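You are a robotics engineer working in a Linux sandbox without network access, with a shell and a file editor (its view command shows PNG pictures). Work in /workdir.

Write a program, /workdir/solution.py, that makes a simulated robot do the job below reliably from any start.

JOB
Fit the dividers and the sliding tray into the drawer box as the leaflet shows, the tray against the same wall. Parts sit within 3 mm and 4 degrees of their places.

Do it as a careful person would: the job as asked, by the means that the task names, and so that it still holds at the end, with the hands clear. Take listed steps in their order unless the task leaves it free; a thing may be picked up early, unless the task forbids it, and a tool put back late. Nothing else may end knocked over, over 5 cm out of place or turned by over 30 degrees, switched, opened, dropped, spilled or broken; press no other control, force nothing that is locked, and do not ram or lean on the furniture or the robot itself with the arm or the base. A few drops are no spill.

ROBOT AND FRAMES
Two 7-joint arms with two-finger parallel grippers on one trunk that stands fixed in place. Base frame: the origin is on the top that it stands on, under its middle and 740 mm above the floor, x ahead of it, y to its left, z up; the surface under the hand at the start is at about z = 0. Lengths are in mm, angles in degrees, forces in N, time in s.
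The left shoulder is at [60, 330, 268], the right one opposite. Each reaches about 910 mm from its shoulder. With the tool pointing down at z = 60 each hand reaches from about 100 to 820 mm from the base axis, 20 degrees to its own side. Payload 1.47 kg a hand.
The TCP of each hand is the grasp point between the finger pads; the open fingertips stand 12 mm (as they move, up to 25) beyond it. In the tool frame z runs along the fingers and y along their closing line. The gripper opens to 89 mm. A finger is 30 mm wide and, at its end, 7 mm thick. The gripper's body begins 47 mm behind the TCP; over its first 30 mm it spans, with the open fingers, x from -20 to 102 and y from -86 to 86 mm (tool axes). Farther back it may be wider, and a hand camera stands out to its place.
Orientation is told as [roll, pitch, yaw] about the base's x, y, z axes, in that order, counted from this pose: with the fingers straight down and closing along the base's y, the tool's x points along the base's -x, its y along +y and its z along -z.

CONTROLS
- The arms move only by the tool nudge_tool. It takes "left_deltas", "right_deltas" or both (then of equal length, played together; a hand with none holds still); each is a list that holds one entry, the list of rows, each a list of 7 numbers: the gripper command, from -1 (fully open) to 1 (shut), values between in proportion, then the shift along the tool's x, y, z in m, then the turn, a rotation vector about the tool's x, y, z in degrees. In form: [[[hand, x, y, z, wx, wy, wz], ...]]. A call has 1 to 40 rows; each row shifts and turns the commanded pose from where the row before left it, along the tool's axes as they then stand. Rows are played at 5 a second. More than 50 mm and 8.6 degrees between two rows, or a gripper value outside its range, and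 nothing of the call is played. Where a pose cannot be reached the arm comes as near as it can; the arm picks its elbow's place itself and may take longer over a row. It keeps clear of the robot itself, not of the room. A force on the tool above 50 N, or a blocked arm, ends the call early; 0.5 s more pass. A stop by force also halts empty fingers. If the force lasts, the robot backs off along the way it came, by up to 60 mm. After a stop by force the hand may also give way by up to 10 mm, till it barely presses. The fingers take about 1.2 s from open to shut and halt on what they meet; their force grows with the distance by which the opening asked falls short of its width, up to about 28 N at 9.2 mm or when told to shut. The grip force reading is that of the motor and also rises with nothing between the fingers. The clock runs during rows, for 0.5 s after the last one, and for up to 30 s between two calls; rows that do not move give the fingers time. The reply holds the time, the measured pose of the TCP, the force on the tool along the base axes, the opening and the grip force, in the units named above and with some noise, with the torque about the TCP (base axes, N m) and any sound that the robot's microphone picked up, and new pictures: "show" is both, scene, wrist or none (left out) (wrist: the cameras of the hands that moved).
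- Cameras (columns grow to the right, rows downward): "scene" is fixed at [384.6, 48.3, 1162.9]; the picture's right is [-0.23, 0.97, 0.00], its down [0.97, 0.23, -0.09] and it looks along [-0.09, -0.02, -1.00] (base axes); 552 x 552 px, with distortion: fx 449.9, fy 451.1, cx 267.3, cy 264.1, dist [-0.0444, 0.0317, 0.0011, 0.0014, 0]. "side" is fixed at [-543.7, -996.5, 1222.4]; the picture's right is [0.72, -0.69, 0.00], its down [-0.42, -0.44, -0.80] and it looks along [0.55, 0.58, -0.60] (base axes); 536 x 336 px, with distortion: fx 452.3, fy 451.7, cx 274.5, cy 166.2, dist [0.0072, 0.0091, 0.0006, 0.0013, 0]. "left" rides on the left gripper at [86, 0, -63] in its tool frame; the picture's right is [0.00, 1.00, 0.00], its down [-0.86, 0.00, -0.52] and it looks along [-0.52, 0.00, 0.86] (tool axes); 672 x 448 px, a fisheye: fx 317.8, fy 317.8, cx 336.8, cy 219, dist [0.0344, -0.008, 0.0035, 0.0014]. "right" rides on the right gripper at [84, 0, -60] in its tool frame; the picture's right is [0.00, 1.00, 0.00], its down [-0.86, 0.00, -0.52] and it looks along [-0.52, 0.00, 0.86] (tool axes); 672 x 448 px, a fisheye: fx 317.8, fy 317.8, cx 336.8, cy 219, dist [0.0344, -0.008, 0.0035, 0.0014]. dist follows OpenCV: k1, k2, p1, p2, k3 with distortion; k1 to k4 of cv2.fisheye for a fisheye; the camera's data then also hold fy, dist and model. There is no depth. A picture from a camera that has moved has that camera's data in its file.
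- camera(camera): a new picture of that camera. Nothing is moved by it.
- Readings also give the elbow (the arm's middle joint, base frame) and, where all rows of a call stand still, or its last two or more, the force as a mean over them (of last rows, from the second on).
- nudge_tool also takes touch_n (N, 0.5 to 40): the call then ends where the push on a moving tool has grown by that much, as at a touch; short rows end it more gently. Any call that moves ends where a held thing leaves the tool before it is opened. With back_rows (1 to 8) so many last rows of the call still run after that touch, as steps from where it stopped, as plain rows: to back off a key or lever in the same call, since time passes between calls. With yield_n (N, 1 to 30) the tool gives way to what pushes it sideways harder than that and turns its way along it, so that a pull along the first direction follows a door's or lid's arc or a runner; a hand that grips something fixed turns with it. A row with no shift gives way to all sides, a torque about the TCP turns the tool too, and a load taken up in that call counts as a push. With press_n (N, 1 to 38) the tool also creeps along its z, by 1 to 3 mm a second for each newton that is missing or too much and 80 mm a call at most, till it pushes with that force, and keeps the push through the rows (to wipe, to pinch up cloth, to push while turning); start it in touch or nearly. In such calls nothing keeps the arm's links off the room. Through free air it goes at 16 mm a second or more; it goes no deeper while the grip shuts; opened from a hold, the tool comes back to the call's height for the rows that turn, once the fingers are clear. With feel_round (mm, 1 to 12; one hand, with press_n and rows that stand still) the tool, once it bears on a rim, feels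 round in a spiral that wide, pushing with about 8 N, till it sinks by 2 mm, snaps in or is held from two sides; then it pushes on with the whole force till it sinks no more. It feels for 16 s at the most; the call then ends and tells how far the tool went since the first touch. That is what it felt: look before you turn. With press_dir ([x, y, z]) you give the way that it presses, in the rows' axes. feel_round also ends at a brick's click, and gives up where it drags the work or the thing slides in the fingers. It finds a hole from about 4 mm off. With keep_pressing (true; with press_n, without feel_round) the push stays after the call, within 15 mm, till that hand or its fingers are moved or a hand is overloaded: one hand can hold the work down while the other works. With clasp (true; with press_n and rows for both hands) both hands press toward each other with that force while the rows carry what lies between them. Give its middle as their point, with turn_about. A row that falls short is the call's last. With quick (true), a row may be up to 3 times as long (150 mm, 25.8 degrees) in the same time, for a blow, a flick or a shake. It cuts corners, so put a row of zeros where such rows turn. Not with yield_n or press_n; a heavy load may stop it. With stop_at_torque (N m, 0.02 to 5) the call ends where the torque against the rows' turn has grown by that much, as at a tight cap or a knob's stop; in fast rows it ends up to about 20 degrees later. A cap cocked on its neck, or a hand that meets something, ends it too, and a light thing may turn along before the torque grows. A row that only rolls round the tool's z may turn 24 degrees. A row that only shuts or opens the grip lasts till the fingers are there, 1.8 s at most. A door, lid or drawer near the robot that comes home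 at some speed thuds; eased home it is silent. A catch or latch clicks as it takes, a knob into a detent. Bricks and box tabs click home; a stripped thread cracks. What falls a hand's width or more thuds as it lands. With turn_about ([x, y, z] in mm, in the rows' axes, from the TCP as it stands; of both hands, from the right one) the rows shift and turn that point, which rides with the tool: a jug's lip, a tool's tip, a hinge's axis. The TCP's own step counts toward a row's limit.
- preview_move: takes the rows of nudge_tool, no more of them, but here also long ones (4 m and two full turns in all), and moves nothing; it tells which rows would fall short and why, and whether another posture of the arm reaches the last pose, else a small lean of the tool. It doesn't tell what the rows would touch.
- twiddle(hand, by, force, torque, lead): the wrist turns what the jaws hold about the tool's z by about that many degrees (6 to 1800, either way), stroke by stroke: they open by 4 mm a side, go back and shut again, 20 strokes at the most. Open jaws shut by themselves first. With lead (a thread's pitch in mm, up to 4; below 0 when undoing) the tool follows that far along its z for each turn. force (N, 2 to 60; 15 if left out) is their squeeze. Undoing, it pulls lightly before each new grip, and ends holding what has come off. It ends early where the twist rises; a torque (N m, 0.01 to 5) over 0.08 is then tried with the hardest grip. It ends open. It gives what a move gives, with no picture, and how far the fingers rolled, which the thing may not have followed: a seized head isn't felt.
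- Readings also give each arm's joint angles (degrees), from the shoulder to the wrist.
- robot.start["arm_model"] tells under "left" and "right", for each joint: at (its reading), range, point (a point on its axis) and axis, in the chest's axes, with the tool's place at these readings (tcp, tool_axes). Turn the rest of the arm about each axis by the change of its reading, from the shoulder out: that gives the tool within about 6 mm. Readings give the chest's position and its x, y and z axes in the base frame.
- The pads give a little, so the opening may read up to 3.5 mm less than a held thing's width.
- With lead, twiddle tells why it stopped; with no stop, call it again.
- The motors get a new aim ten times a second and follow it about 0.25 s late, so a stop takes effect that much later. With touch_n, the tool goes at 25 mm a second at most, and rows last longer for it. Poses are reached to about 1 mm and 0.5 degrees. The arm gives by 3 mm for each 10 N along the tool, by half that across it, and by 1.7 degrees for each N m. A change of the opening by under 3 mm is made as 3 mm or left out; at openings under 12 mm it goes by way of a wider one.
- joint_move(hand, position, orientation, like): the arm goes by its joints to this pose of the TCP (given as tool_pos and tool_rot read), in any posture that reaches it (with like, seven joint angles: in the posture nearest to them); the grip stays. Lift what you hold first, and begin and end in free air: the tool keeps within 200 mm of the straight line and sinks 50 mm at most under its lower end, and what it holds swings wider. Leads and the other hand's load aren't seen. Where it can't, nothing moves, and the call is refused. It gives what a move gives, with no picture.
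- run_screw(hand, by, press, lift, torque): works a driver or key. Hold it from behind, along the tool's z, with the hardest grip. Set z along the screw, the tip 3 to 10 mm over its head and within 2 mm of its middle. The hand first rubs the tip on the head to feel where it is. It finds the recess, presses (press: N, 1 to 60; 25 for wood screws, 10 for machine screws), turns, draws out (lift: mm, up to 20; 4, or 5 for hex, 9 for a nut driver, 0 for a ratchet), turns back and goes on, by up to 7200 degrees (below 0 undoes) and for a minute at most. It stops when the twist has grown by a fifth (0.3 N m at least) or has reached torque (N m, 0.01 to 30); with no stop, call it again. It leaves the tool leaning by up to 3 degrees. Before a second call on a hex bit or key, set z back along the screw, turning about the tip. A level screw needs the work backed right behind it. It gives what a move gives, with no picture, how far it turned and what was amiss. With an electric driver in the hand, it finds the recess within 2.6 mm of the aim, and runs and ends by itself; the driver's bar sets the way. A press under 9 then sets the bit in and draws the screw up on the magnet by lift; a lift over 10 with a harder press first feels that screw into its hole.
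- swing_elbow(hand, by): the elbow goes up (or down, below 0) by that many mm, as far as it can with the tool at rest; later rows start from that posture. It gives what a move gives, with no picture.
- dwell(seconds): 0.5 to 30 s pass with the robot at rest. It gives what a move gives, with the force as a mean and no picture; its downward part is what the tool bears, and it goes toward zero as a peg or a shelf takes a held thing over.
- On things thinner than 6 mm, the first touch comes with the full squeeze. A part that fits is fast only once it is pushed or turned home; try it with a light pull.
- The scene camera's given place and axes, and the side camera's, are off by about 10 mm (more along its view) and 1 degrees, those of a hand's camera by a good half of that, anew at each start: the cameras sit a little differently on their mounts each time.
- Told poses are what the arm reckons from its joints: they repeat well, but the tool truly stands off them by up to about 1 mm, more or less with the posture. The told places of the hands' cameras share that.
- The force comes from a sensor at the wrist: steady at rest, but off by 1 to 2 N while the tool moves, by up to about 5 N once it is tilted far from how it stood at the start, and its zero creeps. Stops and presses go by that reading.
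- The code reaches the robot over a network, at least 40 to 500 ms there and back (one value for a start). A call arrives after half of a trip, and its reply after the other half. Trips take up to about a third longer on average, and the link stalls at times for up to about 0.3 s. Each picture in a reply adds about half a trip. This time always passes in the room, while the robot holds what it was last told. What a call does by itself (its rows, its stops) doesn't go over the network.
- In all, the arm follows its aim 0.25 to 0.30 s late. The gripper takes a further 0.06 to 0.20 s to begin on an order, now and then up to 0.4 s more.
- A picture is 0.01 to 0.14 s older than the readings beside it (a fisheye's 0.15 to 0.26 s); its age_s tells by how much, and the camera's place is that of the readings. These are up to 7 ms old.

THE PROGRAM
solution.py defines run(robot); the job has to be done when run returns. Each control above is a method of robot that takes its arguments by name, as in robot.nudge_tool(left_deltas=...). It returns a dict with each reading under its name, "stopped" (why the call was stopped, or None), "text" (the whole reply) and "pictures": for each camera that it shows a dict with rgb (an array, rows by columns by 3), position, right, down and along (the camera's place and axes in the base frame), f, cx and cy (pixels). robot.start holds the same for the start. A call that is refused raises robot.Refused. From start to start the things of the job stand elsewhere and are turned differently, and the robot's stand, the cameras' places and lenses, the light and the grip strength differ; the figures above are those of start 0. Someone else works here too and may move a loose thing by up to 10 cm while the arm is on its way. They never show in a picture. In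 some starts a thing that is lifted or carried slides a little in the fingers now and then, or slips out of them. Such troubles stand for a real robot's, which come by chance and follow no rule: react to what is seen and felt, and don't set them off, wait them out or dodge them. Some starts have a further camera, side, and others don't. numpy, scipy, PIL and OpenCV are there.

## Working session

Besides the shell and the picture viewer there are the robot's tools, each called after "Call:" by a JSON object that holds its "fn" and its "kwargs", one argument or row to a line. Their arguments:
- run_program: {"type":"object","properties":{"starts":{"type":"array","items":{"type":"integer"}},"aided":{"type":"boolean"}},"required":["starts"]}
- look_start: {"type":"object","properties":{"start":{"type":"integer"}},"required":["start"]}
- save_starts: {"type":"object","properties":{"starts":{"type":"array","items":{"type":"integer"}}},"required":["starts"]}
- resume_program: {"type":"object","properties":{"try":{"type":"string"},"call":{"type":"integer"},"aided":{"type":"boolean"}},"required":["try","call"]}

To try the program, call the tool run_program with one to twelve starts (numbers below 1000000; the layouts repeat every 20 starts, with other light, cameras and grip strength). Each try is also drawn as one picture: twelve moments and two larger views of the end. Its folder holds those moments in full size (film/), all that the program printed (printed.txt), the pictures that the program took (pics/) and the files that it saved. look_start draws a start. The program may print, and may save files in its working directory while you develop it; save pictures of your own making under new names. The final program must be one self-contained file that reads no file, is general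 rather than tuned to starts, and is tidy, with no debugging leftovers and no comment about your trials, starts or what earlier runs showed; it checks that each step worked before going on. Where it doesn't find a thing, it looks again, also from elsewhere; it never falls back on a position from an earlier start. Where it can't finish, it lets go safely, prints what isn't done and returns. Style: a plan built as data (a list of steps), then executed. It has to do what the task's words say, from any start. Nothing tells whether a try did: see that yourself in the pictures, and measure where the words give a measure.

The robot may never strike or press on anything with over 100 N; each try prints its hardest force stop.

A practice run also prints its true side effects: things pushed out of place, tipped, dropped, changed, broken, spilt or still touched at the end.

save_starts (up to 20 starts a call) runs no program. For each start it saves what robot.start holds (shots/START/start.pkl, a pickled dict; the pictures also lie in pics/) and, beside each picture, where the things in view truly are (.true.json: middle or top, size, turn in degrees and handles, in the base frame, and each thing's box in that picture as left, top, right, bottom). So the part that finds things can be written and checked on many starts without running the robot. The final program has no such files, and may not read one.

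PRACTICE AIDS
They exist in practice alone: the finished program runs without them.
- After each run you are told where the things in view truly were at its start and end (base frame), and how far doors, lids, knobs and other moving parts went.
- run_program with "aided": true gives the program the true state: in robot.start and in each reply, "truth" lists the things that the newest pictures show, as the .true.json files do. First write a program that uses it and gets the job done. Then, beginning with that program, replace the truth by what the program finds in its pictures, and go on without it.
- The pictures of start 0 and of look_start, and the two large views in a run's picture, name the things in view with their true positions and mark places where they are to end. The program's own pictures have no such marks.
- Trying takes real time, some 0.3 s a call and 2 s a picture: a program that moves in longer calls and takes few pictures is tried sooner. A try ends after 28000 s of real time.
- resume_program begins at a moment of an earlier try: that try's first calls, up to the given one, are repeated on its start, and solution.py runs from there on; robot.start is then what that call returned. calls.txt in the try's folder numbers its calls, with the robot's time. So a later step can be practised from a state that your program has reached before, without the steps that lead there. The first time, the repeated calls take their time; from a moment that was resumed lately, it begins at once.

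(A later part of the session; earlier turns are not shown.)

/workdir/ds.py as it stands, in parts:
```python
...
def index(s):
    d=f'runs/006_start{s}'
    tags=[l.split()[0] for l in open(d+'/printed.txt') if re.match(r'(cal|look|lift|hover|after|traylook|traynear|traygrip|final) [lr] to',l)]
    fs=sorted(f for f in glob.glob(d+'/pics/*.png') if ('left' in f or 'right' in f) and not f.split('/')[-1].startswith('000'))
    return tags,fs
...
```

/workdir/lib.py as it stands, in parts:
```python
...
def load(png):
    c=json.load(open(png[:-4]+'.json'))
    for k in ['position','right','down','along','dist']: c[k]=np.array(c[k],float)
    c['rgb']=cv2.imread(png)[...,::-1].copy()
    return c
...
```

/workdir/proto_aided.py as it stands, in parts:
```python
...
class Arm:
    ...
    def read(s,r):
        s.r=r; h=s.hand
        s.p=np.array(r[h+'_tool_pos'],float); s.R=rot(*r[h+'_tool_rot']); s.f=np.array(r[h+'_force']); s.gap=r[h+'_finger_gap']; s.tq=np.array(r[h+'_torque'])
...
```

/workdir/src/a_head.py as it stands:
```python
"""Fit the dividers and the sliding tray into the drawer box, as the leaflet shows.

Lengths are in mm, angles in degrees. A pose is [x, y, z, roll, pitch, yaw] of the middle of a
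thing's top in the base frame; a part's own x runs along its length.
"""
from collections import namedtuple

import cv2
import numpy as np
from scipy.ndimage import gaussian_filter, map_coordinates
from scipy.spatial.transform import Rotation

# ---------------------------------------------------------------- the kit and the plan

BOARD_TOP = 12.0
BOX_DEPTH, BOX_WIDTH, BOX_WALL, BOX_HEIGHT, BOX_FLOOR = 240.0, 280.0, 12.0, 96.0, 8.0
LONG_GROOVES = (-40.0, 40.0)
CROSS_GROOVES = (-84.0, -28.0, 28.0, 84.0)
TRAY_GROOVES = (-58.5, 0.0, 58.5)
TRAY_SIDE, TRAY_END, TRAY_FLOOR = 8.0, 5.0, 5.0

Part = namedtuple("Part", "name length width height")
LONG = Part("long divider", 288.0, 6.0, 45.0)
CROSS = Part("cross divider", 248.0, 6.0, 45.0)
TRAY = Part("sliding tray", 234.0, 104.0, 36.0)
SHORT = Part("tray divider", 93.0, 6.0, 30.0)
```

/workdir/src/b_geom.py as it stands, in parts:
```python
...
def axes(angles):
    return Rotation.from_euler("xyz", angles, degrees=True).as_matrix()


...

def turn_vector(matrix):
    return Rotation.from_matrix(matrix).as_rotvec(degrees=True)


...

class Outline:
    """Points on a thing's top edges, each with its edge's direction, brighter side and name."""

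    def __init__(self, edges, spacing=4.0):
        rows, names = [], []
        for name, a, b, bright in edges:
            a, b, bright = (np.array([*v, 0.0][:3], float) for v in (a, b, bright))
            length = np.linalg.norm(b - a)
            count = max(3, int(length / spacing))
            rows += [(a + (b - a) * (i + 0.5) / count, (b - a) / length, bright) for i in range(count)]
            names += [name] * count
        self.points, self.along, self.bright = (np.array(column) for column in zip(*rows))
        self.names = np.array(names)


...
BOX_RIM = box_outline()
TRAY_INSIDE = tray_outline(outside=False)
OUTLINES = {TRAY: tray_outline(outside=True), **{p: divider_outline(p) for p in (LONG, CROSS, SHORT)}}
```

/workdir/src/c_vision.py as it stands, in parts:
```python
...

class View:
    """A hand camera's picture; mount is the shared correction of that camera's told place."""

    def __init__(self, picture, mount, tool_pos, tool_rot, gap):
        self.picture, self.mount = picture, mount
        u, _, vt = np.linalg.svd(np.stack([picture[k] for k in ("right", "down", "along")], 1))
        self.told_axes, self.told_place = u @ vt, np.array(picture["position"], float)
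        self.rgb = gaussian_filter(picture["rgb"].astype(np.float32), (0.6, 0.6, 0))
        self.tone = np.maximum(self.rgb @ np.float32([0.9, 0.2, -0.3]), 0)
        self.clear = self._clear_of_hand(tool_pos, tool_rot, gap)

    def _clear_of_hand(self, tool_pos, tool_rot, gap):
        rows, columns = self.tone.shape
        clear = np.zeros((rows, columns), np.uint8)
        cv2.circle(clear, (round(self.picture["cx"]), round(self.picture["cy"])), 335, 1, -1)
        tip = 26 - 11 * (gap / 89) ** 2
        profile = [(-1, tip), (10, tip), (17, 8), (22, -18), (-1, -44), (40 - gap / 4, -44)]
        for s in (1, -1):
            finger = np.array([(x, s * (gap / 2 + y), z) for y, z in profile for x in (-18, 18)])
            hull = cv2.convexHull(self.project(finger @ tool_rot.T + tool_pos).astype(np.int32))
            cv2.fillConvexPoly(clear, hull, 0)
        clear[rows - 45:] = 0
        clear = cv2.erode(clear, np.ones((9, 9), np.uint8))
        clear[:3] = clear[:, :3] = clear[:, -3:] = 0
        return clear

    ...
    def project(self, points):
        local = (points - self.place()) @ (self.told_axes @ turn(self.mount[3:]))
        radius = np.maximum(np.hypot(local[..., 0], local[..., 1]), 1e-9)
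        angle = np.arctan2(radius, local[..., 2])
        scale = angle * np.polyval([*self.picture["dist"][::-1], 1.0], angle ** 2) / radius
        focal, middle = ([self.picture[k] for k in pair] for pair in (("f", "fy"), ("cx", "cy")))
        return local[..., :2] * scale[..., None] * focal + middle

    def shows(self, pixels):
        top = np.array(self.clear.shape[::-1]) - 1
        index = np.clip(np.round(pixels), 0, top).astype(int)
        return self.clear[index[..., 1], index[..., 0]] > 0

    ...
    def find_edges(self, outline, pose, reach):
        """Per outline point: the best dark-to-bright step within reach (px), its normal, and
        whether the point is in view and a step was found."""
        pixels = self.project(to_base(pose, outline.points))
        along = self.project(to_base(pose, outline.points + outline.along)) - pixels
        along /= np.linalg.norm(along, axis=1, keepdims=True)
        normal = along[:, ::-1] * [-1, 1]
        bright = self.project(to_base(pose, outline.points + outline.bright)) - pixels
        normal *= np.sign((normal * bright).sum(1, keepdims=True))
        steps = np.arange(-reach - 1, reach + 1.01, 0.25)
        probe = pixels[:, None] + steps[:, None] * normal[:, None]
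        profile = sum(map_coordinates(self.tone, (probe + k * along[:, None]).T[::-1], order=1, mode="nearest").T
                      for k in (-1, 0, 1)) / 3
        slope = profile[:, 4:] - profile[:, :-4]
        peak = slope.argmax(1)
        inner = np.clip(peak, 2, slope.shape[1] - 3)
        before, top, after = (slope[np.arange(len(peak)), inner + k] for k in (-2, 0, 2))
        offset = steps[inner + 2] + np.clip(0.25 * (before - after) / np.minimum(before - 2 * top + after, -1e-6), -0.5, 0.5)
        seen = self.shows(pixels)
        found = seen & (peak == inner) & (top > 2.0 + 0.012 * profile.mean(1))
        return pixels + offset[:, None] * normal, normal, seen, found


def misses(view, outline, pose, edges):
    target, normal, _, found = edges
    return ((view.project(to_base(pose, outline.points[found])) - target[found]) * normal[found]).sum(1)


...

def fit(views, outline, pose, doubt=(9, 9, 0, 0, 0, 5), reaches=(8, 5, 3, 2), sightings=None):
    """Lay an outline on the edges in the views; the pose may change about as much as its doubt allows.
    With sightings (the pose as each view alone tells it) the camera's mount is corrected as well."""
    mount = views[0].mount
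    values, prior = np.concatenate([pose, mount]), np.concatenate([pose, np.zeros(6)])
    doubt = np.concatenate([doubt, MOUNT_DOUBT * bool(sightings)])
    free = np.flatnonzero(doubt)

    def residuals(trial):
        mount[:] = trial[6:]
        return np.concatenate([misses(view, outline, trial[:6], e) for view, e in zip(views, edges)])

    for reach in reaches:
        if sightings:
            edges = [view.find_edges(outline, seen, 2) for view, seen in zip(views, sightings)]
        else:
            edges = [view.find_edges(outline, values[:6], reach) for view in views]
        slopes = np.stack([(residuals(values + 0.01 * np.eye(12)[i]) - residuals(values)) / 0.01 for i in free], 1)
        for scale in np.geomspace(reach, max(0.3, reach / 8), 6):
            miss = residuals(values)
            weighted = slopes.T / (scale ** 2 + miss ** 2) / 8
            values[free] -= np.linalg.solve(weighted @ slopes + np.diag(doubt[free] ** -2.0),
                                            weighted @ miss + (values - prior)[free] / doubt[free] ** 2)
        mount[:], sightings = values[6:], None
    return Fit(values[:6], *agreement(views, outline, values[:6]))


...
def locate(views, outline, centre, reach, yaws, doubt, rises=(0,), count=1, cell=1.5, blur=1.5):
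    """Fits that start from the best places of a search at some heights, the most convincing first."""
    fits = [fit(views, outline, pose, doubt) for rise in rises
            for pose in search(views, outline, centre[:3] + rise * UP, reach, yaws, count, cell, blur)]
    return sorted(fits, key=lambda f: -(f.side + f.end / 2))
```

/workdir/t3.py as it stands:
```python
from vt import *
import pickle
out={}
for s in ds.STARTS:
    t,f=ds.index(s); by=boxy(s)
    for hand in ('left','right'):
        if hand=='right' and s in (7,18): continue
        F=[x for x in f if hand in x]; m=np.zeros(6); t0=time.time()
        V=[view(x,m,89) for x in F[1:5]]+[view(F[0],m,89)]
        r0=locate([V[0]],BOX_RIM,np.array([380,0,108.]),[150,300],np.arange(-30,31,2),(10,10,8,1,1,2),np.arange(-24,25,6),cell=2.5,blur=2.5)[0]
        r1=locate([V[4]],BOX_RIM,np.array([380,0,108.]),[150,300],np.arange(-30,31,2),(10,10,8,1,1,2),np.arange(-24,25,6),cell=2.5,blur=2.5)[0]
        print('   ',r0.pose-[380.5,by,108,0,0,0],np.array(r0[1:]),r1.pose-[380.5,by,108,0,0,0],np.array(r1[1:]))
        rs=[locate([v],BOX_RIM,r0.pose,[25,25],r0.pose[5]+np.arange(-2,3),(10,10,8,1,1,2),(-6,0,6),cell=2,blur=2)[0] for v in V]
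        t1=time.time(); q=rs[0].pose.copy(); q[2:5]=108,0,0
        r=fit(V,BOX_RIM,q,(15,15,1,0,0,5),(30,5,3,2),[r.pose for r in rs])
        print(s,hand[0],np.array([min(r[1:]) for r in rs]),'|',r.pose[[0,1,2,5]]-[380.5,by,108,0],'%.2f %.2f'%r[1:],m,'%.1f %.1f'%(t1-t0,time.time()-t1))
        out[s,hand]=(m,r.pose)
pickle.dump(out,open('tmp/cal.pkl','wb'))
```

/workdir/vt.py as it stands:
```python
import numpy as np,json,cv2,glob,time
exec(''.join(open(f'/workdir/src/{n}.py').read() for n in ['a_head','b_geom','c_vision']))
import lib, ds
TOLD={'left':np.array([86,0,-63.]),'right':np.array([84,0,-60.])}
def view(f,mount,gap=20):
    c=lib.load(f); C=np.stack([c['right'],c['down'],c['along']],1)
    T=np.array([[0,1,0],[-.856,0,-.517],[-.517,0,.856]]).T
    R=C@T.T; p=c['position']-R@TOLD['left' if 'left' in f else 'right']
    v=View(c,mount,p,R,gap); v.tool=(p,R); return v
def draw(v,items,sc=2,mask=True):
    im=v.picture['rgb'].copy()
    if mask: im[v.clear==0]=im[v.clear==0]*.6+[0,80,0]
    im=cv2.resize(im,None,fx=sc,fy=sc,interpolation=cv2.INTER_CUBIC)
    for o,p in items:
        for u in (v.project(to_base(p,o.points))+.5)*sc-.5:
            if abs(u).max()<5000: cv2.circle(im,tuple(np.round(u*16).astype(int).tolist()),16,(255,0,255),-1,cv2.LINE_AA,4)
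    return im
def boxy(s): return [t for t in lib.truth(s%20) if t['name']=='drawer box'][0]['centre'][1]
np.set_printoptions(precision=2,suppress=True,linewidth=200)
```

```bash
cd /workdir; python3 - <<'E'
s=open('src/c_vision.py').read()
s=s.replace('''        self.tone = np.maximum(self.rgb @ np.float32([0.9, 0.2, -0.3]), 0)
''','''        tone = np.maximum(picture["rgb"] @ np.float32([0.9, 0.2, -0.3]), 0)
        self.light = gaussian_filter(tone ** 3, 0.6)  # edges are blurred evenly in light, not in tone
        self.tone = np.cbrt(self.light)
''')
a=s.index('        profile = sum(map_coordinates'); b=s.index('def misses(')
s=s[:a]+'''        light = sum(map_coordinates(self.light, (probe + k * along[:, None]).T[::-1], order=1, mode="nearest").T
                    for k in (-1, 0, 1)) / 3
        tone, each = np.cbrt(light), np.arange(len(pixels))
        contrast, slope = tone[:, 4:] - tone[:, :-4], light[:, 4:] - light[:, :-4]
        close = np.abs(np.arange(slope.shape[1]) - contrast.argmax(1)[:, None] - 2) <= 4
        peak = np.where(close, slope, -np.inf).argmax(1)
        inner = np.clip(peak, 2, slope.shape[1] - 3)
        before, top, after = (slope[each, inner + k] for k in (-2, 0, 2))
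        offset = steps[inner + 2] + np.clip((before - after) / np.minimum(before - 2 * top + after, -1e-6) / 4, -0.5, 0.5)
        seen = self.shows(pixels)
        found = seen & (peak == inner) & (contrast[each, inner] > 1.5 + 0.012 * tone[each, inner])
        return pixels + offset[:, None] * normal, normal, seen, found


'''+s[b:]
open('src/c_vision.py','w').write(s)
E
sed -i 's/^        r1=locate.*$//; s/^        print(.   .,r0.pose.*$//' t3.py; python3 t3.py
cat > t6.py <<'E'
from vt import *
import pickle,re
cal=pickle.load(open('tmp/cal.pkl','rb'))
for (s,hand) in cal:
    m,pose=cal[s,hand]; by=boxy(s); t,f=ds.index(s); F=[x for x in f if hand in x]
    if hand=='left':
        # look at first long divider, then held stripe
        v=view(F[5],m,20); r=fit([v],OUTLINES[LONG],np.array([371,by+269,57,0,0,0.]),(5,5,0,0,0,2))
        h=view(F[6],m,6); p,R=h.tool; yaw=np.degrees(np.arctan2(R[1,0],R[0,0]))
        q=np.array([*(p+R@[0,0,5]),0,0,yaw]); rh=fit([h],OUTLINES[LONG],q,(0,3,5,0,0,2))
        hv=view(F[7],m,6); rb=fit([hv],BOX_RIM,pose,(5,5,0,0,0,2))
        v2=view(F[13],m,20); r2=fit([v2],OUTLINES[CROSS],np.array([371,by+341,57,0,0,0.]),(5,5,0,0,0,2))
        print(s,'long',(r.pose-[371,by+269,57,0,0,0])[[0,1,5]],np.array(r[1:]),'cross',(r2.pose-[371,by+341,57,0,0,0])[[0,1,5]],np.array(r2[1:]),'held',(rh.pose-q)[[1,2,5]],np.array(rh[1:2]),'hover',(rb.pose-pose)[[0,1,5]],np.array(rb[1:]))
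E
python3 t6.py
```

```text
0 l [0.9  0.94 0.94 0.86 0.98] | [1.13 0.32 0.03 0.28] 0.95 0.92 [-3.35 -4.61 -4.63  0.1   0.24  0.21] 2.5 0.1
0 r [0.99 0.97 0.95 1.   0.88] | [ 0.69 -0.03 -0.23 -0.13] 0.97 0.96 [  0.96   5.   -19.8   -0.01  -0.02   0.42] 2.5 0.1
2 l [0.98 0.97 0.99 0.98 1.  ] | [-0.68  0.62 -0.08  0.11] 0.99 0.99 [  0.9   -3.11 -14.65   0.32   0.43   0.15] 2.5 0.1
2 r [1.   1.   0.95 0.96 0.83] | [-0.11 -0.23  0.04  0.22] 0.96 0.94 [ 3.49 -1.15  1.91 -0.26  0.16  0.1 ] 2.5 0.1
3 l [0.78 1.   0.97 0.97 0.82] | [ 0.14  0.93 -0.11  0.02] 0.92 0.98 [-2.17  6.52  4.81 -0.39 -0.27 -0.48] 2.4 0.1
3 r [1.   1.   1.   0.99 0.95] | [ 0.15  0.    0.   -0.03] 0.99 0.99 [ 4.68  2.07  3.12  0.17  0.13 -0.21] 2.4 0.1
5 l [0.78 1.   1.   0.96 0.95] | [ 0.33 -0.1   0.04  0.05] 0.95 0.97 [-4.22  4.55  9.2   0.17  0.41  0.37] 2.3 0.1
5 r [1.   1.   0.98 0.96 0.79] | [ 0.56 -0.01 -0.06 -0.08] 0.96 0.95 [ 2.69  3.48 -1.1   0.84  0.16  0.16] 2.3 0.1
7 l [0.98 1.   0.92 0.91 0.81] | [-0.47  1.   -0.03  0.16] 0.98 0.92 [-6.14 -2.2   0.23  0.71 -0.41 -0.21] 2.3 0.1
9 l [0.74 1.   1.   1.   0.87] | [ 1.14  0.54 -0.05  0.13] 0.95 0.96 [ 7.23  2.9  -3.72 -0.41 -0.85 -0.25] 2.3 0.1
9 r [1.   1.   0.82 0.99 0.86] | [ 0.03 -0.15  0.06 -0.11] 0.94 0.96 [ 5.   -2.5   0.32 -0.31 -0.29 -0.06] 2.3 0.1
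10 l [0.96 0.99 0.97 0.85 0.87] | [-0.75 -0.3  -0.16  0.12] 0.91 0.94 [ -1.89   3.67 -10.58  -0.38   0.32  -0.1 ] 2.3 0.1
10 r [1.   1.   1.   0.96 0.87] | [ 0.22 -0.18 -0.06 -0.17] 0.96 0.86 [-0.05  5.73  2.17  0.15 -0.07 -0.13] 2.3 0.1
12 l [1.   1.   1.   0.94 0.79] | [ 0.42  1.05 -0.12 -0.06] 0.96 0.92 [-2.72  4.97 -2.67 -0.33  0.05 -0.03] 2.4 0.1
12 r [0.94 0.97 0.98 0.98 0.97] | [ 0.19  0.79  0.03 -0.1 ] 0.99 0.97 [-5.46 -6.96 -8.13 -0.45  0.83  0.05] 2.4 0.1
14 l [1.   1.   1.   0.94 0.92] | [ 0.45  1.76 -0.13  0.15] 0.93 0.85 [-1.89  3.74 -6.61 -0.09  0.32  0.36] 2.4 0.1
14 r [0.98 1.   0.95 0.96 0.78] | [ 0.28 -0.1  -0.08 -0.07] 0.96 0.93 [10.77  3.46 -6.38  0.38 -0.24 -0.58] 2.3 0.1
15 l [1.   1.   1.   0.78 0.97] | [ 1.45  0.03 -0.11 -0.  ] 0.93 0.99 [  5.35   4.72 -12.55  -0.25   0.19  -0.1 ] 2.3 0.1
15 r [0.89 0.82 0.98 0.98 0.89] | [ 0.99 -0.13  0.04 -0.16] 0.89 0.89 [-0.05 -4.85 -3.68 -0.31  0.19 -0.37] 2.4 0.1
17 l [0.98 0.99 0.9  0.97 0.79] | [ 0.83 -0.09 -0.01 -0.46] 0.95 0.93 [-3.56  4.53  3.08 -0.17  0.02 -0.26] 2.5 0.1
17 r [1.   1.   1.   0.99 0.96] | [ 0.53  0.29  0.02 -0.2 ] 1.00 0.99 [-1.43  1.49 -0.91 -0.12 -0.74 -0.1 ] 2.5 0.1
18 l [0.73 1.   1.   0.86 0.78] | [ 0.44  1.45 -0.05  0.11] 0.94 0.92 [ 6.15  2.53 -1.5  -0.12  0.29  0.3 ] 2.4 0.1
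0 long [0.32 0.54 0.23] [1. 1.] cross [0.16 0.78 0.18] [1. 1.] held [0.68 2.7  0.19] [1.] hover [ 0.45  0.61 -0.08] [1.   0.99]
2 long [-1.12  0.59  0.06] [0.98 1.  ] cross [-1.01  0.77  0.1 ] [0.98 0.5 ] held [0.43 1.22 0.19] [1.] hover [ 0.28  0.46 -0.16] [0.94 0.99]
3 long [-0.58  1.25 -0.01] [0.98 1.  ] cross [-1.03  1.21 -0.02] [0.91 0.5 ] held [0.19 3.35 0.1 ] [1.] hover [ 0.19  0.22 -0.13] [0.91 0.99]
5 long [-0.88 -0.53 -0.09] [1. 1.] cross [-0.85 -0.52 -0.08] [1. 1.] held [ 0.36  3.01 -0.03] [1.] hover [ 0.48 -0.63  0.04] [1.   0.97]
7 long [-1.2   0.36  0.07] [1. 1.] cross [-1.34  0.45  0.06] [1. 1.] held [-0.35  3.16  0.09] [0.96] hover [-0.01  0.84 -0.23] [0.85 1.  ]
9 long [0.25 0.86 0.08] [0.94 1.  ] cross [0.27 1.05 0.05] [0.94 0.5 ] held [-0.36  3.1   0.08] [1.] hover [ 0.7   1.66 -0.3 ] [1.   0.99]
10 long [-1.66 -0.25  0.01] [0.98 1.  ] cross [-1.42 -0.29  0.04] [0.94 0.5 ] held [0.07 1.41 0.1 ] [1.] hover [ 0.19 -0.32 -0.02] [0.93 0.88]
12 long [ 0.3   1.75 -0.15] [0.98 1.  ] cross [-0.33  1.63 -0.14] [0.94 0.5 ] held [0.7  1.68 0.13] [1.] hover [-0.01 -0.46  0.  ] [1.   0.98]
14 long [-1.12  1.56  0.12] [0.98 1.  ] cross [-0.99  1.29  0.1 ] [0.99 0.5 ] held [-0.02  2.08  0.08] [1.] hover [ 0.35  1.75 -0.27] [0.69 0.94]
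15 long [ 0.59  0.62 -0.11] [0.99 1.  ] cross [ 0.36  0.79 -0.12] [1.  0.5] held [-0.31  4.54 -0.03] [0.83] hover [ 0.06  0.91 -0.21] [1.   0.99]
17 long [ 0.11 -0.3  -0.54] [0.98 1.  ] cross [-0.34 -0.68 -0.58] [0.89 1.  ] held [-0.55  2.54 -0.49] [0.8] hover [-0.05 -0.42 -0.08] [1.   0.98]
18 long [-0.45  1.43  0.04] [0.97 1.  ] cross [-0.71  1.83  0.  ] [0.97 1.  ] held [0.17 1.15 0.07] [1.] hover [ 0.51  0.31 -0.12] [1.   0.85]
```

```bash
cd /workdir; python3 - <<'E'
s=open('src/a_head.py').read()
s+='''# The leaflet's steps. A place is (x, y, yaw) in the host: the box's x points to its back and its
# y to its left wall, as seen from the drawer front.
Step = namedtuple("Step", "part host place")
PLAN = [
    *[Step(LONG, "box", (x, 0.0, 90.0)) for x in LONG_GROOVES],
    *[Step(CROSS, "box", (0.0, y, 0.0)) for y in CROSS_GROOVES],
    Step(TRAY, "box", (0.0, (BOX_WIDTH - TRAY.width) / 2, 0.0)),
    *[Step(SHORT, "tray", (x, 0.0, 90.0)) for x in TRAY_GROOVES],
]
ATTEMPTS = 6

'''
s=s.replace('''Lengths are in mm, angles in degrees. A pose is [x, y, z, roll, pitch, yaw] of the middle of a
thing's top in the base frame; a part's own x runs along its length.''','''Lengths are in mm, angles in degrees. A pose is [x, y, z, roll, pitch, yaw] in the base frame: of
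a hand's TCP, or of the middle of a thing's top. A part's own x runs along its length; a hand's own
x points away from its camera, its y along the closing line and its z from the fingers to the wrist.''')
open('src/a_head.py','w').write(s)
s=open('src/b_geom.py').read()
a=s.index('def turn_vector'); b=s.index('class Outline')
s=s[:a]+'''def pose_of(x=0.0, y=0.0, z=0.0, roll=0.0, pitch=0.0, yaw=0.0):
    return np.array([x, y, z, roll, pitch, yaw], float)


def to_base(pose, points):
    return np.asarray(points, float) @ axes(pose[3:]).T + pose[:3]


def to_local(pose, points):
    return (np.asarray(points, float) - pose[:3]) @ axes(pose[3:])


def angles_of(matrix):
    return Rotation.from_matrix(matrix).as_euler("xyz", degrees=True)


def compose(pose, local):
    return np.concatenate([to_base(pose, local[:3]), angles_of(axes(pose[3:]) @ axes(local[3:]))])


def relative(frame, pose):
    return np.concatenate([to_local(frame, pose[:3]), angles_of(axes(frame[3:]).T @ axes(pose[3:]))])


def inverse(pose):
    return relative(pose, pose_of())


def fold(angle, period=360.0):
    return (angle + period / 2) % period - period / 2


def at_height(pose, z):
    return pose + pose_of(z=z - pose[2])


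'''+s[b:]
open('src/b_geom.py','w').write(s)
s=open('src/c_vision.py').read()
s=s.replace('mount, tool_pos, tool_rot, gap):','mount, hand, gap):').replace('_clear_of_hand(tool_pos, tool_rot, gap)','_clear_of_hand(hand, gap)').replace('_clear_of_hand(self, tool_pos, tool_rot, gap)','_clear_of_hand(self, hand, gap)')
s=s.replace('''        tip = 26 - 11 * (gap / 89) ** 2
        profile = [(-1, tip), (10, tip), (17, 8), (22, -18), (-1, -44), (40 - gap / 4, -44)]''','''        tip = -fingertip(gap) - 1
        profile = [(-1, tip), (10, tip), (17, -8), (22, 18), (-1, 44), (40 - gap / 4, 44)]''')
s=s.replace('self.project(finger @ tool_rot.T + tool_pos)','self.project(to_base(hand, finger))')
s=s.replace('''class View:''','''def fingertip(gap):
    """How far the fingertips stand beyond the TCP."""
    return 25.0 - 13.0 * (gap / 89.0) ** 2


class View:''')
open('src/c_vision.py','w').write(s)
s=open('vt.py').read()
s=s.replace("v=View(c,mount,p,R,gap); v.tool=(p,R); return v","h=np.r_[p,angles_of(R@np.diag([-1,1,-1]))]; v=View(c,mount,h,gap); v.hand=h; return v")
open('vt.py','w').write(s)
E
cat > src/d_arm.py <<'E'

# ---------------------------------------------------------------- arms

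FULL_GAP = 88.8
TOOL_AXES = np.array([-1.0, 1.0, -1.0])


class Trouble(Exception):
    """An attempt went wrong; the step may be tried again."""


class Dropped(Trouble):
    pass


class Arm:
    """One arm. Its yaw runs from 0 to 360, with the last joint near its middle at 180."""

    def __init__(self, robot, name, side):
        self.robot, self.name, self.side = robot, name, side
        self.mount, self.grip, self.hold, self.origin = np.zeros(6), -1.0, None, None
        self.aim = pose_of(yaw=0.0 if side * robot.start[f"{name}_joint angles"][6] < 0 else 360.0)
        self.read(robot.start)
        self.aim = self.pose.copy()

    def read(self, reply):
        self.reply = reply
        self.pose = pose_of(*reply[f"{self.name}_tool_pos"], *reply[f"{self.name}_tool_rot"])
        self.pose[5] = self.aim[5] + fold(self.pose[5] - self.aim[5])
        self.gap = reply[f"{self.name}_finger_gap"]
        self.force, self.torque = (np.array(reply[f"{self.name}_{key}"], float) for key in ("force", "torque"))

    def rows_to(self, goal, stride):
        way = goal - self.aim
        count = int(np.ceil(max(1, np.linalg.norm(way[:3]) / stride, np.abs(way[3:]).sum() / 8)))
        poses = [self.aim + way * i / count for i in range(count + 1)]
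        steps = [relative(a, b) for a, b in zip(poses, poses[1:])]
        turns = Rotation.from_euler("xyz", [step[3:] for step in steps], degrees=True).as_rotvec(degrees=True)
        return [[self.grip, *(step[:3] * TOOL_AXES / 1000).tolist(), *(vector * TOOL_AXES).tolist()]
                for step, vector in zip(steps, turns)]

    def move(self, goal, stride=40.0, rest=1, touch=None, look=False):
        """Go straight to a pose. With touch (N) stop at a contact and tell whether there was one."""
        goal = np.concatenate([goal[:5], [goal[5] % 360]])
        rows = self.rows_to(goal, stride) + [[self.grip] + [0.0] * 6] * rest
        options, stop = {"touch_n": touch} if touch else {}, None
        while rows and not stop:
            batch, rows = rows[:40], rows[40:]
            reply = self.robot.nudge_tool(**{f"{self.name}_deltas": [batch]}, **options,
                                          show="wrist" if look and not rows else "none")
            stop = reply["stopped"]
        start, self.aim = self.aim, goal
        self.read(reply)
        log_move(self, goal, stop)  #dev
        touched = bool(stop and touch) and "measured" not in stop
        if touched:
            way = goal - start
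            self.aim = start + way * ((self.pose - start)[:3] @ way[:3]) / max(way[:3] @ way[:3], 1e-9)
        elif stop:
            self.aim = self.pose.copy()
        if self.hold is not None and (self.gap < 2.5 or "left the tool" in (stop or "")):
            self.hold = None
            raise Dropped("the part slipped out of the fingers")
        if stop and not touched:
            raise Trouble(f"the {self.name} hand was stopped")
        return touched

    def shift(self, z, **options):
        return self.move(self.aim + pose_of(z=z), **options)

    def settle(self, goal, along=0.4, across=0.4, lever=100.0, rounds=5):
        """Work off what the arm falls short of a pose, sideways also as far out as lever."""
        for _ in range(rounds):
            miss = relative(self.pose, goal)
            if abs(miss[0]) <= along and abs(miss[1]) + lever * abs(np.radians(miss[5])) <= across:
                break
            error = goal - self.pose
            error[3:] = fold(error[3:])
            self.move(self.aim + 0.65 * error)

    def jaws(self, gap, **options):
        self.grip = float(np.clip(1 - 2 * gap / FULL_GAP, -1, 1))
        self.move(self.aim, rest=2, **options)

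    def release(self, gap):
        self.hold = None
        self.jaws(gap)

    def travel(self, goal, height, stride=40.0, **options):
        """Rise to a height, cross at it, and come down on the goal."""
        height = max(height, goal[2])
        if self.aim[2] < height - 1:
            self.move(at_height(self.aim, height), stride=stride, rest=0)
        if goal[2] < height - 1:
            self.move(at_height(goal, height), stride=stride, rest=0)
        self.move(goal, stride=stride, **options)

    def view(self):
        return View(self.reply["pictures"][self.name], self.mount, self.pose, self.gap)

    def look_from(self, goal, height, **options):
        self.travel(goal, height, rest=2, look=True, **options)
        return self.view()

    def park(self):
        self.travel(pose_of(330, 460 * self.side, 300, yaw=180), 300)

E
cat > src/e_job.py <<'E'

# ---------------------------------------------------------------- the job

RIM = BOARD_TOP + BOX_HEIGHT
CLEAR = RIM + 90.0
LEVEL_DOUBT = (6, 6, 0, 0, 0, 3)


def convincing(found, side=0.7, end=0.45):
    return found.side >= side and found.end >= end


class Job:
    def __init__(self, robot):
        self.left, self.right = Arm(robot, "left", 1), Arm(robot, "right", -1)
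        self.hosts, self.calibrated, self.busy = {}, set(), None

    # -- finding things

    def above_box(self, x, y, z, yaw=180.0):
        return compose(self.hosts["box"], pose_of(x, y, z, yaw=yaw))

    def use(self, arm):
        """Make room for an arm, and correct its camera's mount before its first work."""
        if self.busy is not arm:
            (self.right if arm is self.left else self.left).park()
            self.busy = arm
        if not self.hosts:
            self.find_box(arm)
        if arm not in self.calibrated:
            self.calibrate(arm)

    def find_box(self, arm):
        for x, y, z in ((440, 0, 320), (440, 130, 320), (440, -130, 320), (360, 0, 360), (500, 0, 360)):
            view = arm.look_from(pose_of(x, y, z, yaw=180), z)
            found = locate([view], BOX_RIM, pose_of(x - 50, y, RIM), (140, 260), np.arange(-30, 31, 2),
                           (10, 10, 8, 1, 1, 2), np.arange(-24, 25, 6), cell=2.5, blur=2.5)[0]
            log("box seen", found)  #dev
            if convincing(found, 0.65, 0.65):
                self.hosts["box"] = pose_of(*found.pose[:2], RIM, yaw=found.pose[5])
                return
        raise Trouble("the drawer box was not found")

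    def calibrate(self, arm):
        side, views, sightings = arm.side, [], []
        for x, y, z, yaw in ((45, -60, 130, 180), (45, 60, 130, 180), (45, 0, 55, 180), (0, -65 * side, 55, 180 - 90 * side),
                             (-35, -65 * side, 130, 180 - 90 * side), (0, 65 * side, 110, 180 + 90 * side)):
            view = arm.look_from(self.above_box(x, y, z, yaw), RIM + z)
            found = locate([view], BOX_RIM, self.hosts["box"], (32, 32), self.hosts["box"][5] + np.arange(-3, 4),
                           (10, 10, 8, 1, 1, 2), np.arange(-24, 25, 6), cell=2.0, blur=2.0)[0]
            log("sighting", found)  #dev
            if convincing(found, 0.6, 0.6):
                views.append(view)
                sightings.append(found.pose)
        found = fit(views, BOX_RIM, self.hosts["box"], (15, 15, 1, 0, 0, 5), (30, 5, 3, 2), sightings) if len(views) > 3 else None
        log("calibrated", found, arm.mount)  #dev
        if not found or not convincing(found, 0.7, 0.7):
            arm.mount[:] = 0
            self.hosts.clear()
            raise Trouble("the box's rim was not seen well enough")
        self.hosts["box"] = found.pose
        self.calibrated.add(arm)

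    def sight_host(self, name, views):
        """Bring the pose of the box or of the tray in it up to date."""
        outline, pose = (BOX_RIM if name == "box" else TRAY_INSIDE), self.hosts[name]
        found = fit(views, outline, pose, LEVEL_DOUBT, (6, 4, 2))
        if not convincing(found, 0.55, 0.55):
            found = locate(views, outline, pose, (100, 100), pose[5] + np.arange(-20, 21), LEVEL_DOUBT, count=3)[0]
        log("host", name, found, found.pose - pose)  #dev
        if not convincing(found, 0.55, 0.55):
            raise Trouble(f"the {name} is not where it was")
        self.hosts[name] = found.pose

    def in_box(self, pose):
        return np.all(np.abs(to_local(self.hosts["box"], pose[:3])[:2]) < (BOX_DEPTH / 2, BOX_WIDTH / 2))

    def find_part(self, part):
        """An arm, and the pose of a part of this kind that stands beside the box."""
        first = self.left if part in (LONG, CROSS) else self.right
        for arm, x in ((first, 60), (first, 0), (self.right if first is self.left else self.left, 60)):
            self.use(arm)
            views = [arm.look_from(self.above_box(x, y * arm.side, 170), RIM + 170) for y in (240, 360)]
            centre = at_height(self.above_box(0, 310 * arm.side, 0), BOARD_TOP + part.height)
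            fits = locate(views, OUTLINES[part], centre, (130, 170), self.hosts["box"][5] + np.arange(-30, 31),
                          (6, 6, 6, 0, 0, 3), count=8 if part is not TRAY else 3)
            log("found", part.name, *fits, sep="\n    ")  #dev
            fits = [f for f in fits if convincing(f, 0.7, 0.6) and not self.in_box(f.pose)]
            if fits:
                return arm, min(fits, key=lambda f: abs(to_local(self.hosts["box"], f.pose[:3])[1])).pose
        raise Trouble(f"no {part.name} was found")

    # -- picking

    def grip_depth(self, part, grip):
        """How deep the fingers can take a part without the knuckles meeting the box."""
        if part is TRAY:
            return 24.0
        beside = abs(to_local(self.hosts["box"], grip[:3])[1]) - BOX_WIDTH / 2 - BOX_WALL
        return 8.0 if beside < 66 else 16.0 if part is SHORT else 20.0

    def pick(self, arm, part, pose):
        pose = pose_of(*pose[:5], 180 + fold(pose[5], 180))
        line = pose_of(y=(TRAY.width - TRAY_SIDE) / 2 if part is TRAY else 0.0)
        thickness = TRAY_SIDE if part is TRAY else part.width
        depth = self.grip_depth(part, compose(pose, line))
        arm.grip = 1 - 2 * (thickness + (14 if depth > 10 else 8)) / FULL_GAP
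        view = arm.look_from(compose(pose, line + pose_of(x=min(78 - part.length / 2, 10), z=55)), CLEAR)
        found = fit([view], OUTLINES[part], pose, LEVEL_DOUBT)
        log("close", found, found.pose - pose)  #dev
        if not convincing(found):
            raise Trouble(f"the {part.name} is no longer where it was")
        above = compose(found.pose, line + pose_of(z=fingertip(thickness) + 7))
        arm.move(above)
        arm.settle(above, 1.5, 1.0, rounds=2)
        if arm.shift(-depth - 7 - (arm.pose[2] - above[2]), stride=5, touch=4):
            raise Trouble(f"the fingers landed on something at the {part.name}")
        arm.jaws(0, look=True)
        held = fit([arm.view()], OUTLINES[part], found.pose, (1.5 if part is SHORT else 0, 4, 0, 0, 0, 2))
        log("held", held, held.pose - found.pose, relative(arm.pose, held.pose))  #dev
        if abs(arm.gap - thickness) > 2 or held.side < 0.5:
            arm.release(arm.gap + 10)
            raise Trouble(f"the grip on the {part.name} is not right")
        arm.hold, arm.origin = relative(arm.pose, held.pose), arm.aim.copy()
        arm.shift(25, stride=8, rest=0)

    # -- fitting

    def seat(self, step):
        """The pose of a step's part when it is home."""
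        floor = BOX_HEIGHT - BOX_FLOOR if step.host == "box" else TRAY.height - TRAY_FLOOR
        height = step.part.height + (LONG.height if step.part is TRAY else 0)
        return compose(self.hosts[step.host], pose_of(*step.place[:2], height - floor, yaw=step.place[2]))

    def hand_for(self, arm, step, bottom, offset=pose_of()):
        """The hand's pose that has the held part over its place, with its lower edge at a height."""
        seat = self.seat(step)
        seat[5] = 180 + fold(seat[5] - 180 + 45 * arm.side, 180) - 45 * arm.side
        return compose(compose(at_height(seat, bottom + step.part.height), offset), inverse(arm.hold))

    def snag(self, arm, part, idle):
        """Press lightly on what stopped the part: tell how far out along the part it bears (-1 to 1)."""
        arm.shift(-1.0, rest=3)
        force, torque = arm.force - idle[0], (arm.torque - idle[1]) @ axes(arm.pose[3:])
        log("snag", force, torque)  #dev
        return -1000 * torque[1] / max(force[2], 0.5) / (part.length / 2)

    def lower(self, arm, step, offset):
        """Let the held part down into its place; where an end catches on a rim, move it off that rim."""
        part, rim = step.part, self.hosts[step.host][2]
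        floor = self.seat(step)[2] - part.height
        nudge = 2.0 if part is TRAY else 0.8
        hover = rim + 12
        for across in (0.0, 1.5, -1.5):
            low, high, along = -np.inf, np.inf, 0.0
            for _ in range(5):
                goal = self.hand_for(arm, step, hover, offset + pose_of(along, across))
                goal[5] %= 360
                arm.move(arm.aim + goal - (arm.pose if abs(arm.pose[2] - goal[2]) < 20 else arm.aim), rest=2)
                arm.settle(goal, 0.3 if part is not TRAY else 1, 0.7, part.length / 2)
                idle, above = (arm.force, arm.torque), hover + arm.pose[2] - goal[2]
                log("offer", relative(goal, arm.pose), along, across)  #dev
                log_truth(arm, part)  #dev
                top = arm.pose[2]
                arm.shift(floor - 3 - above, stride=4, touch=3)
                bottom = above - (top - arm.pose[2])
                log("bottom", bottom - floor)  #dev
                if bottom < floor + 14:
                    return bottom - floor
                along += relative(goal, arm.pose)[0]
                end = self.snag(arm, part, idle)
                log("SNAG", part.name, end, along)  #dev
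                hover = bottom + 4
                if abs(end) < 0.4:
                    break
                low, high = (low, along) if end > 0 else (along, high)
                along = (low + high) / 2 if np.isfinite(high - low) else along - nudge * np.sign(end)
                arm.shift(4)
        raise Trouble(f"the {part.name} would not go in")

    def place(self, arm, step):
        part = step.part
        offset = pose_of(y=5.0 if part is TRAY else 0.0)
        goal = self.hand_for(arm, step, RIM + 16, offset)
        self.sight_host(step.host, [arm.look_from(goal, goal[2], stride=30)] if part is not TRAY else [arm.look_from(goal, goal[2], stride=30)])
        proud = self.lower(arm, step, offset)
        if part is TRAY:
            arm.shift(1.0, rest=0)
            if not arm.move(compose(arm.aim, pose_of(y=-10)), stride=1, touch=3):
                raise Trouble("the tray did not meet the wall")
            arm.shift(-3, stride=1, touch=3)
        seat = self.seat(step)
        arm.release(20 if part is TRAY else 14)
        if proud > 1.5 and part is not TRAY:
            self.press_home(arm, seat)

    def press_home(self, arm, seat):
        """Press on a divider's top with the shut fingers, and feel that it is down."""
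        arm.move(at_height(arm.aim, seat[2] + fingertip(0) + 20))
        arm.jaws(0)
        arm.shift(-24, stride=4, touch=8)
        proud = arm.pose[2] - fingertip(0) - seat[2]
        log("pressed", proud)  #dev
        if proud > 2.5:
            raise Trouble("a divider does not go down")

    def check(self, arm, step):
        """Look from two sides whether a step's part is in its place."""
        views = [arm.look_from(self.above_box(45, y, 105), RIM + 105) for y in (40, 130 if step.host == "tray" or step.part is TRAY else -50)]
        self.sight_host("box", views)
        seat = self.seat(step)
        if step.part is TRAY:
            found = fit(views, TRAY_INSIDE, seat, (5, 5, 3, 0, 0, 2))
            self.hosts["tray"] = at_height(found.pose, seat[2])
        else:
            found = fit(views, OUTLINES[step.part], seat, (0, 3, 3, 0, 0, 1) if step.place[2] == 0 else (3, 0, 3, 0, 0, 1), (4, 3, 2))
        log("check", step.part.name, found, relative(seat, found.pose))  #dev

    def put_back(self, arm):
        if arm.hold is not None:
            arm.travel(arm.origin + pose_of(z=22), arm.origin[2] + RIM + 4, stride=30)
            arm.shift(-23, stride=4, touch=3)
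            arm.release(arm.gap + 8)

    def do(self, step):
        for _ in range(ATTEMPTS):
            try:
                arm, pose = self.find_part(step.part)
                self.pick(arm, step.part, pose)
                self.place(arm, step)
                self.check(arm, step)
                return True
            except Trouble as trouble:
                print(f"{step.part.name}: {trouble}")
                if isinstance(trouble, Dropped): log_drop(self, step)  #dev
                self.put_back(self.busy)
        return False


def run(robot):
    job = Job(robot)
    for number, step in enumerate(PLAN):
        log("=== step", number, step)  #dev
        if not job.do(step):
            print("Not done:", ", ".join(later.part.name for later in PLAN[number:]))
            break
    job.busy.park()
    log_end(job)  #dev
E
cat > src/z_dev.py <<'E'


np.set_printoptions(precision=2, suppress=True, linewidth=200)
_LOG = open("log.txt", "w")
_BRIEF = []
def _fmt(a):
    if isinstance(a, Fit): return "%s %.2f %.2f" % (a.pose, a.side, a.end)
    if isinstance(a, float): return "%.2f" % a
    return str(a)
def log(*a, sep=" "):
    print(*map(_fmt, a), sep=sep, file=_LOG, flush=True)
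    if a[0] in ("SNAG", "pressed", "DROP"): _BRIEF.append(" ".join(map(_fmt, a)))
def log_move(arm, goal, stop):
    heard = [l for l in arm.reply["text"].split("\n") if "heard" in l]
    pics = "PIC" if arm.reply.get("pictures") else ""
    log("  .", arm.name[0], goal, "err", arm.pose - goal, "f", arm.force, arm.torque, "gap", arm.gap, "t", arm.reply["clock"], pics, (stop or "")[:90], *heard)
def log_truth(arm, part):
    for t in arm.reply.get("truth", []):
        if t["name"] == part.name and np.linalg.norm(np.array(t["centre"]) - arm.pose[:3]) < 70:
            log("TRUE", to_local(arm.pose, t["centre"]) + [0, 0, part.height / 2], "hold", arm.hold, t["yaw"], t["tilt"])
def log_drop(job, step):
    arm = job.busy
    at = arm.pose.copy()
    log("DROP", step.part.name, at, "from", arm.origin)
    arm.grip = -1.0
    arm.move(at_height(arm.aim, 300))
    for dx, dy in ((60, -80), (60, 80)):
        arm.look_from(pose_of(380 + dx, at[1] + dy, 300, yaw=180), 300)
    for t in arm.reply.get("truth", []):
        if t["name"] == step.part.name: log("  lies", t)
def log_end(job):
    print("\n".join(_BRIEF)); print("clock", job.busy.reply["clock"])
E
cat > build.py <<'E'
import sys,glob
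final='final' in sys.argv
out=''
for f in sorted(glob.glob('/workdir/src/[a-y]_*.py'))+([] if final else ['/workdir/src/z_dev.py']):
    out+=''.join(l for l in open(f) if not (final and l.rstrip().endswith('#dev')))
open('/workdir/solution.py','w').write(out.rstrip()+'\n')
compile(out,'solution.py','exec'); print(len(out.split('\n')),'lines')
E
python3 build.py
```

```text
701 lines
```

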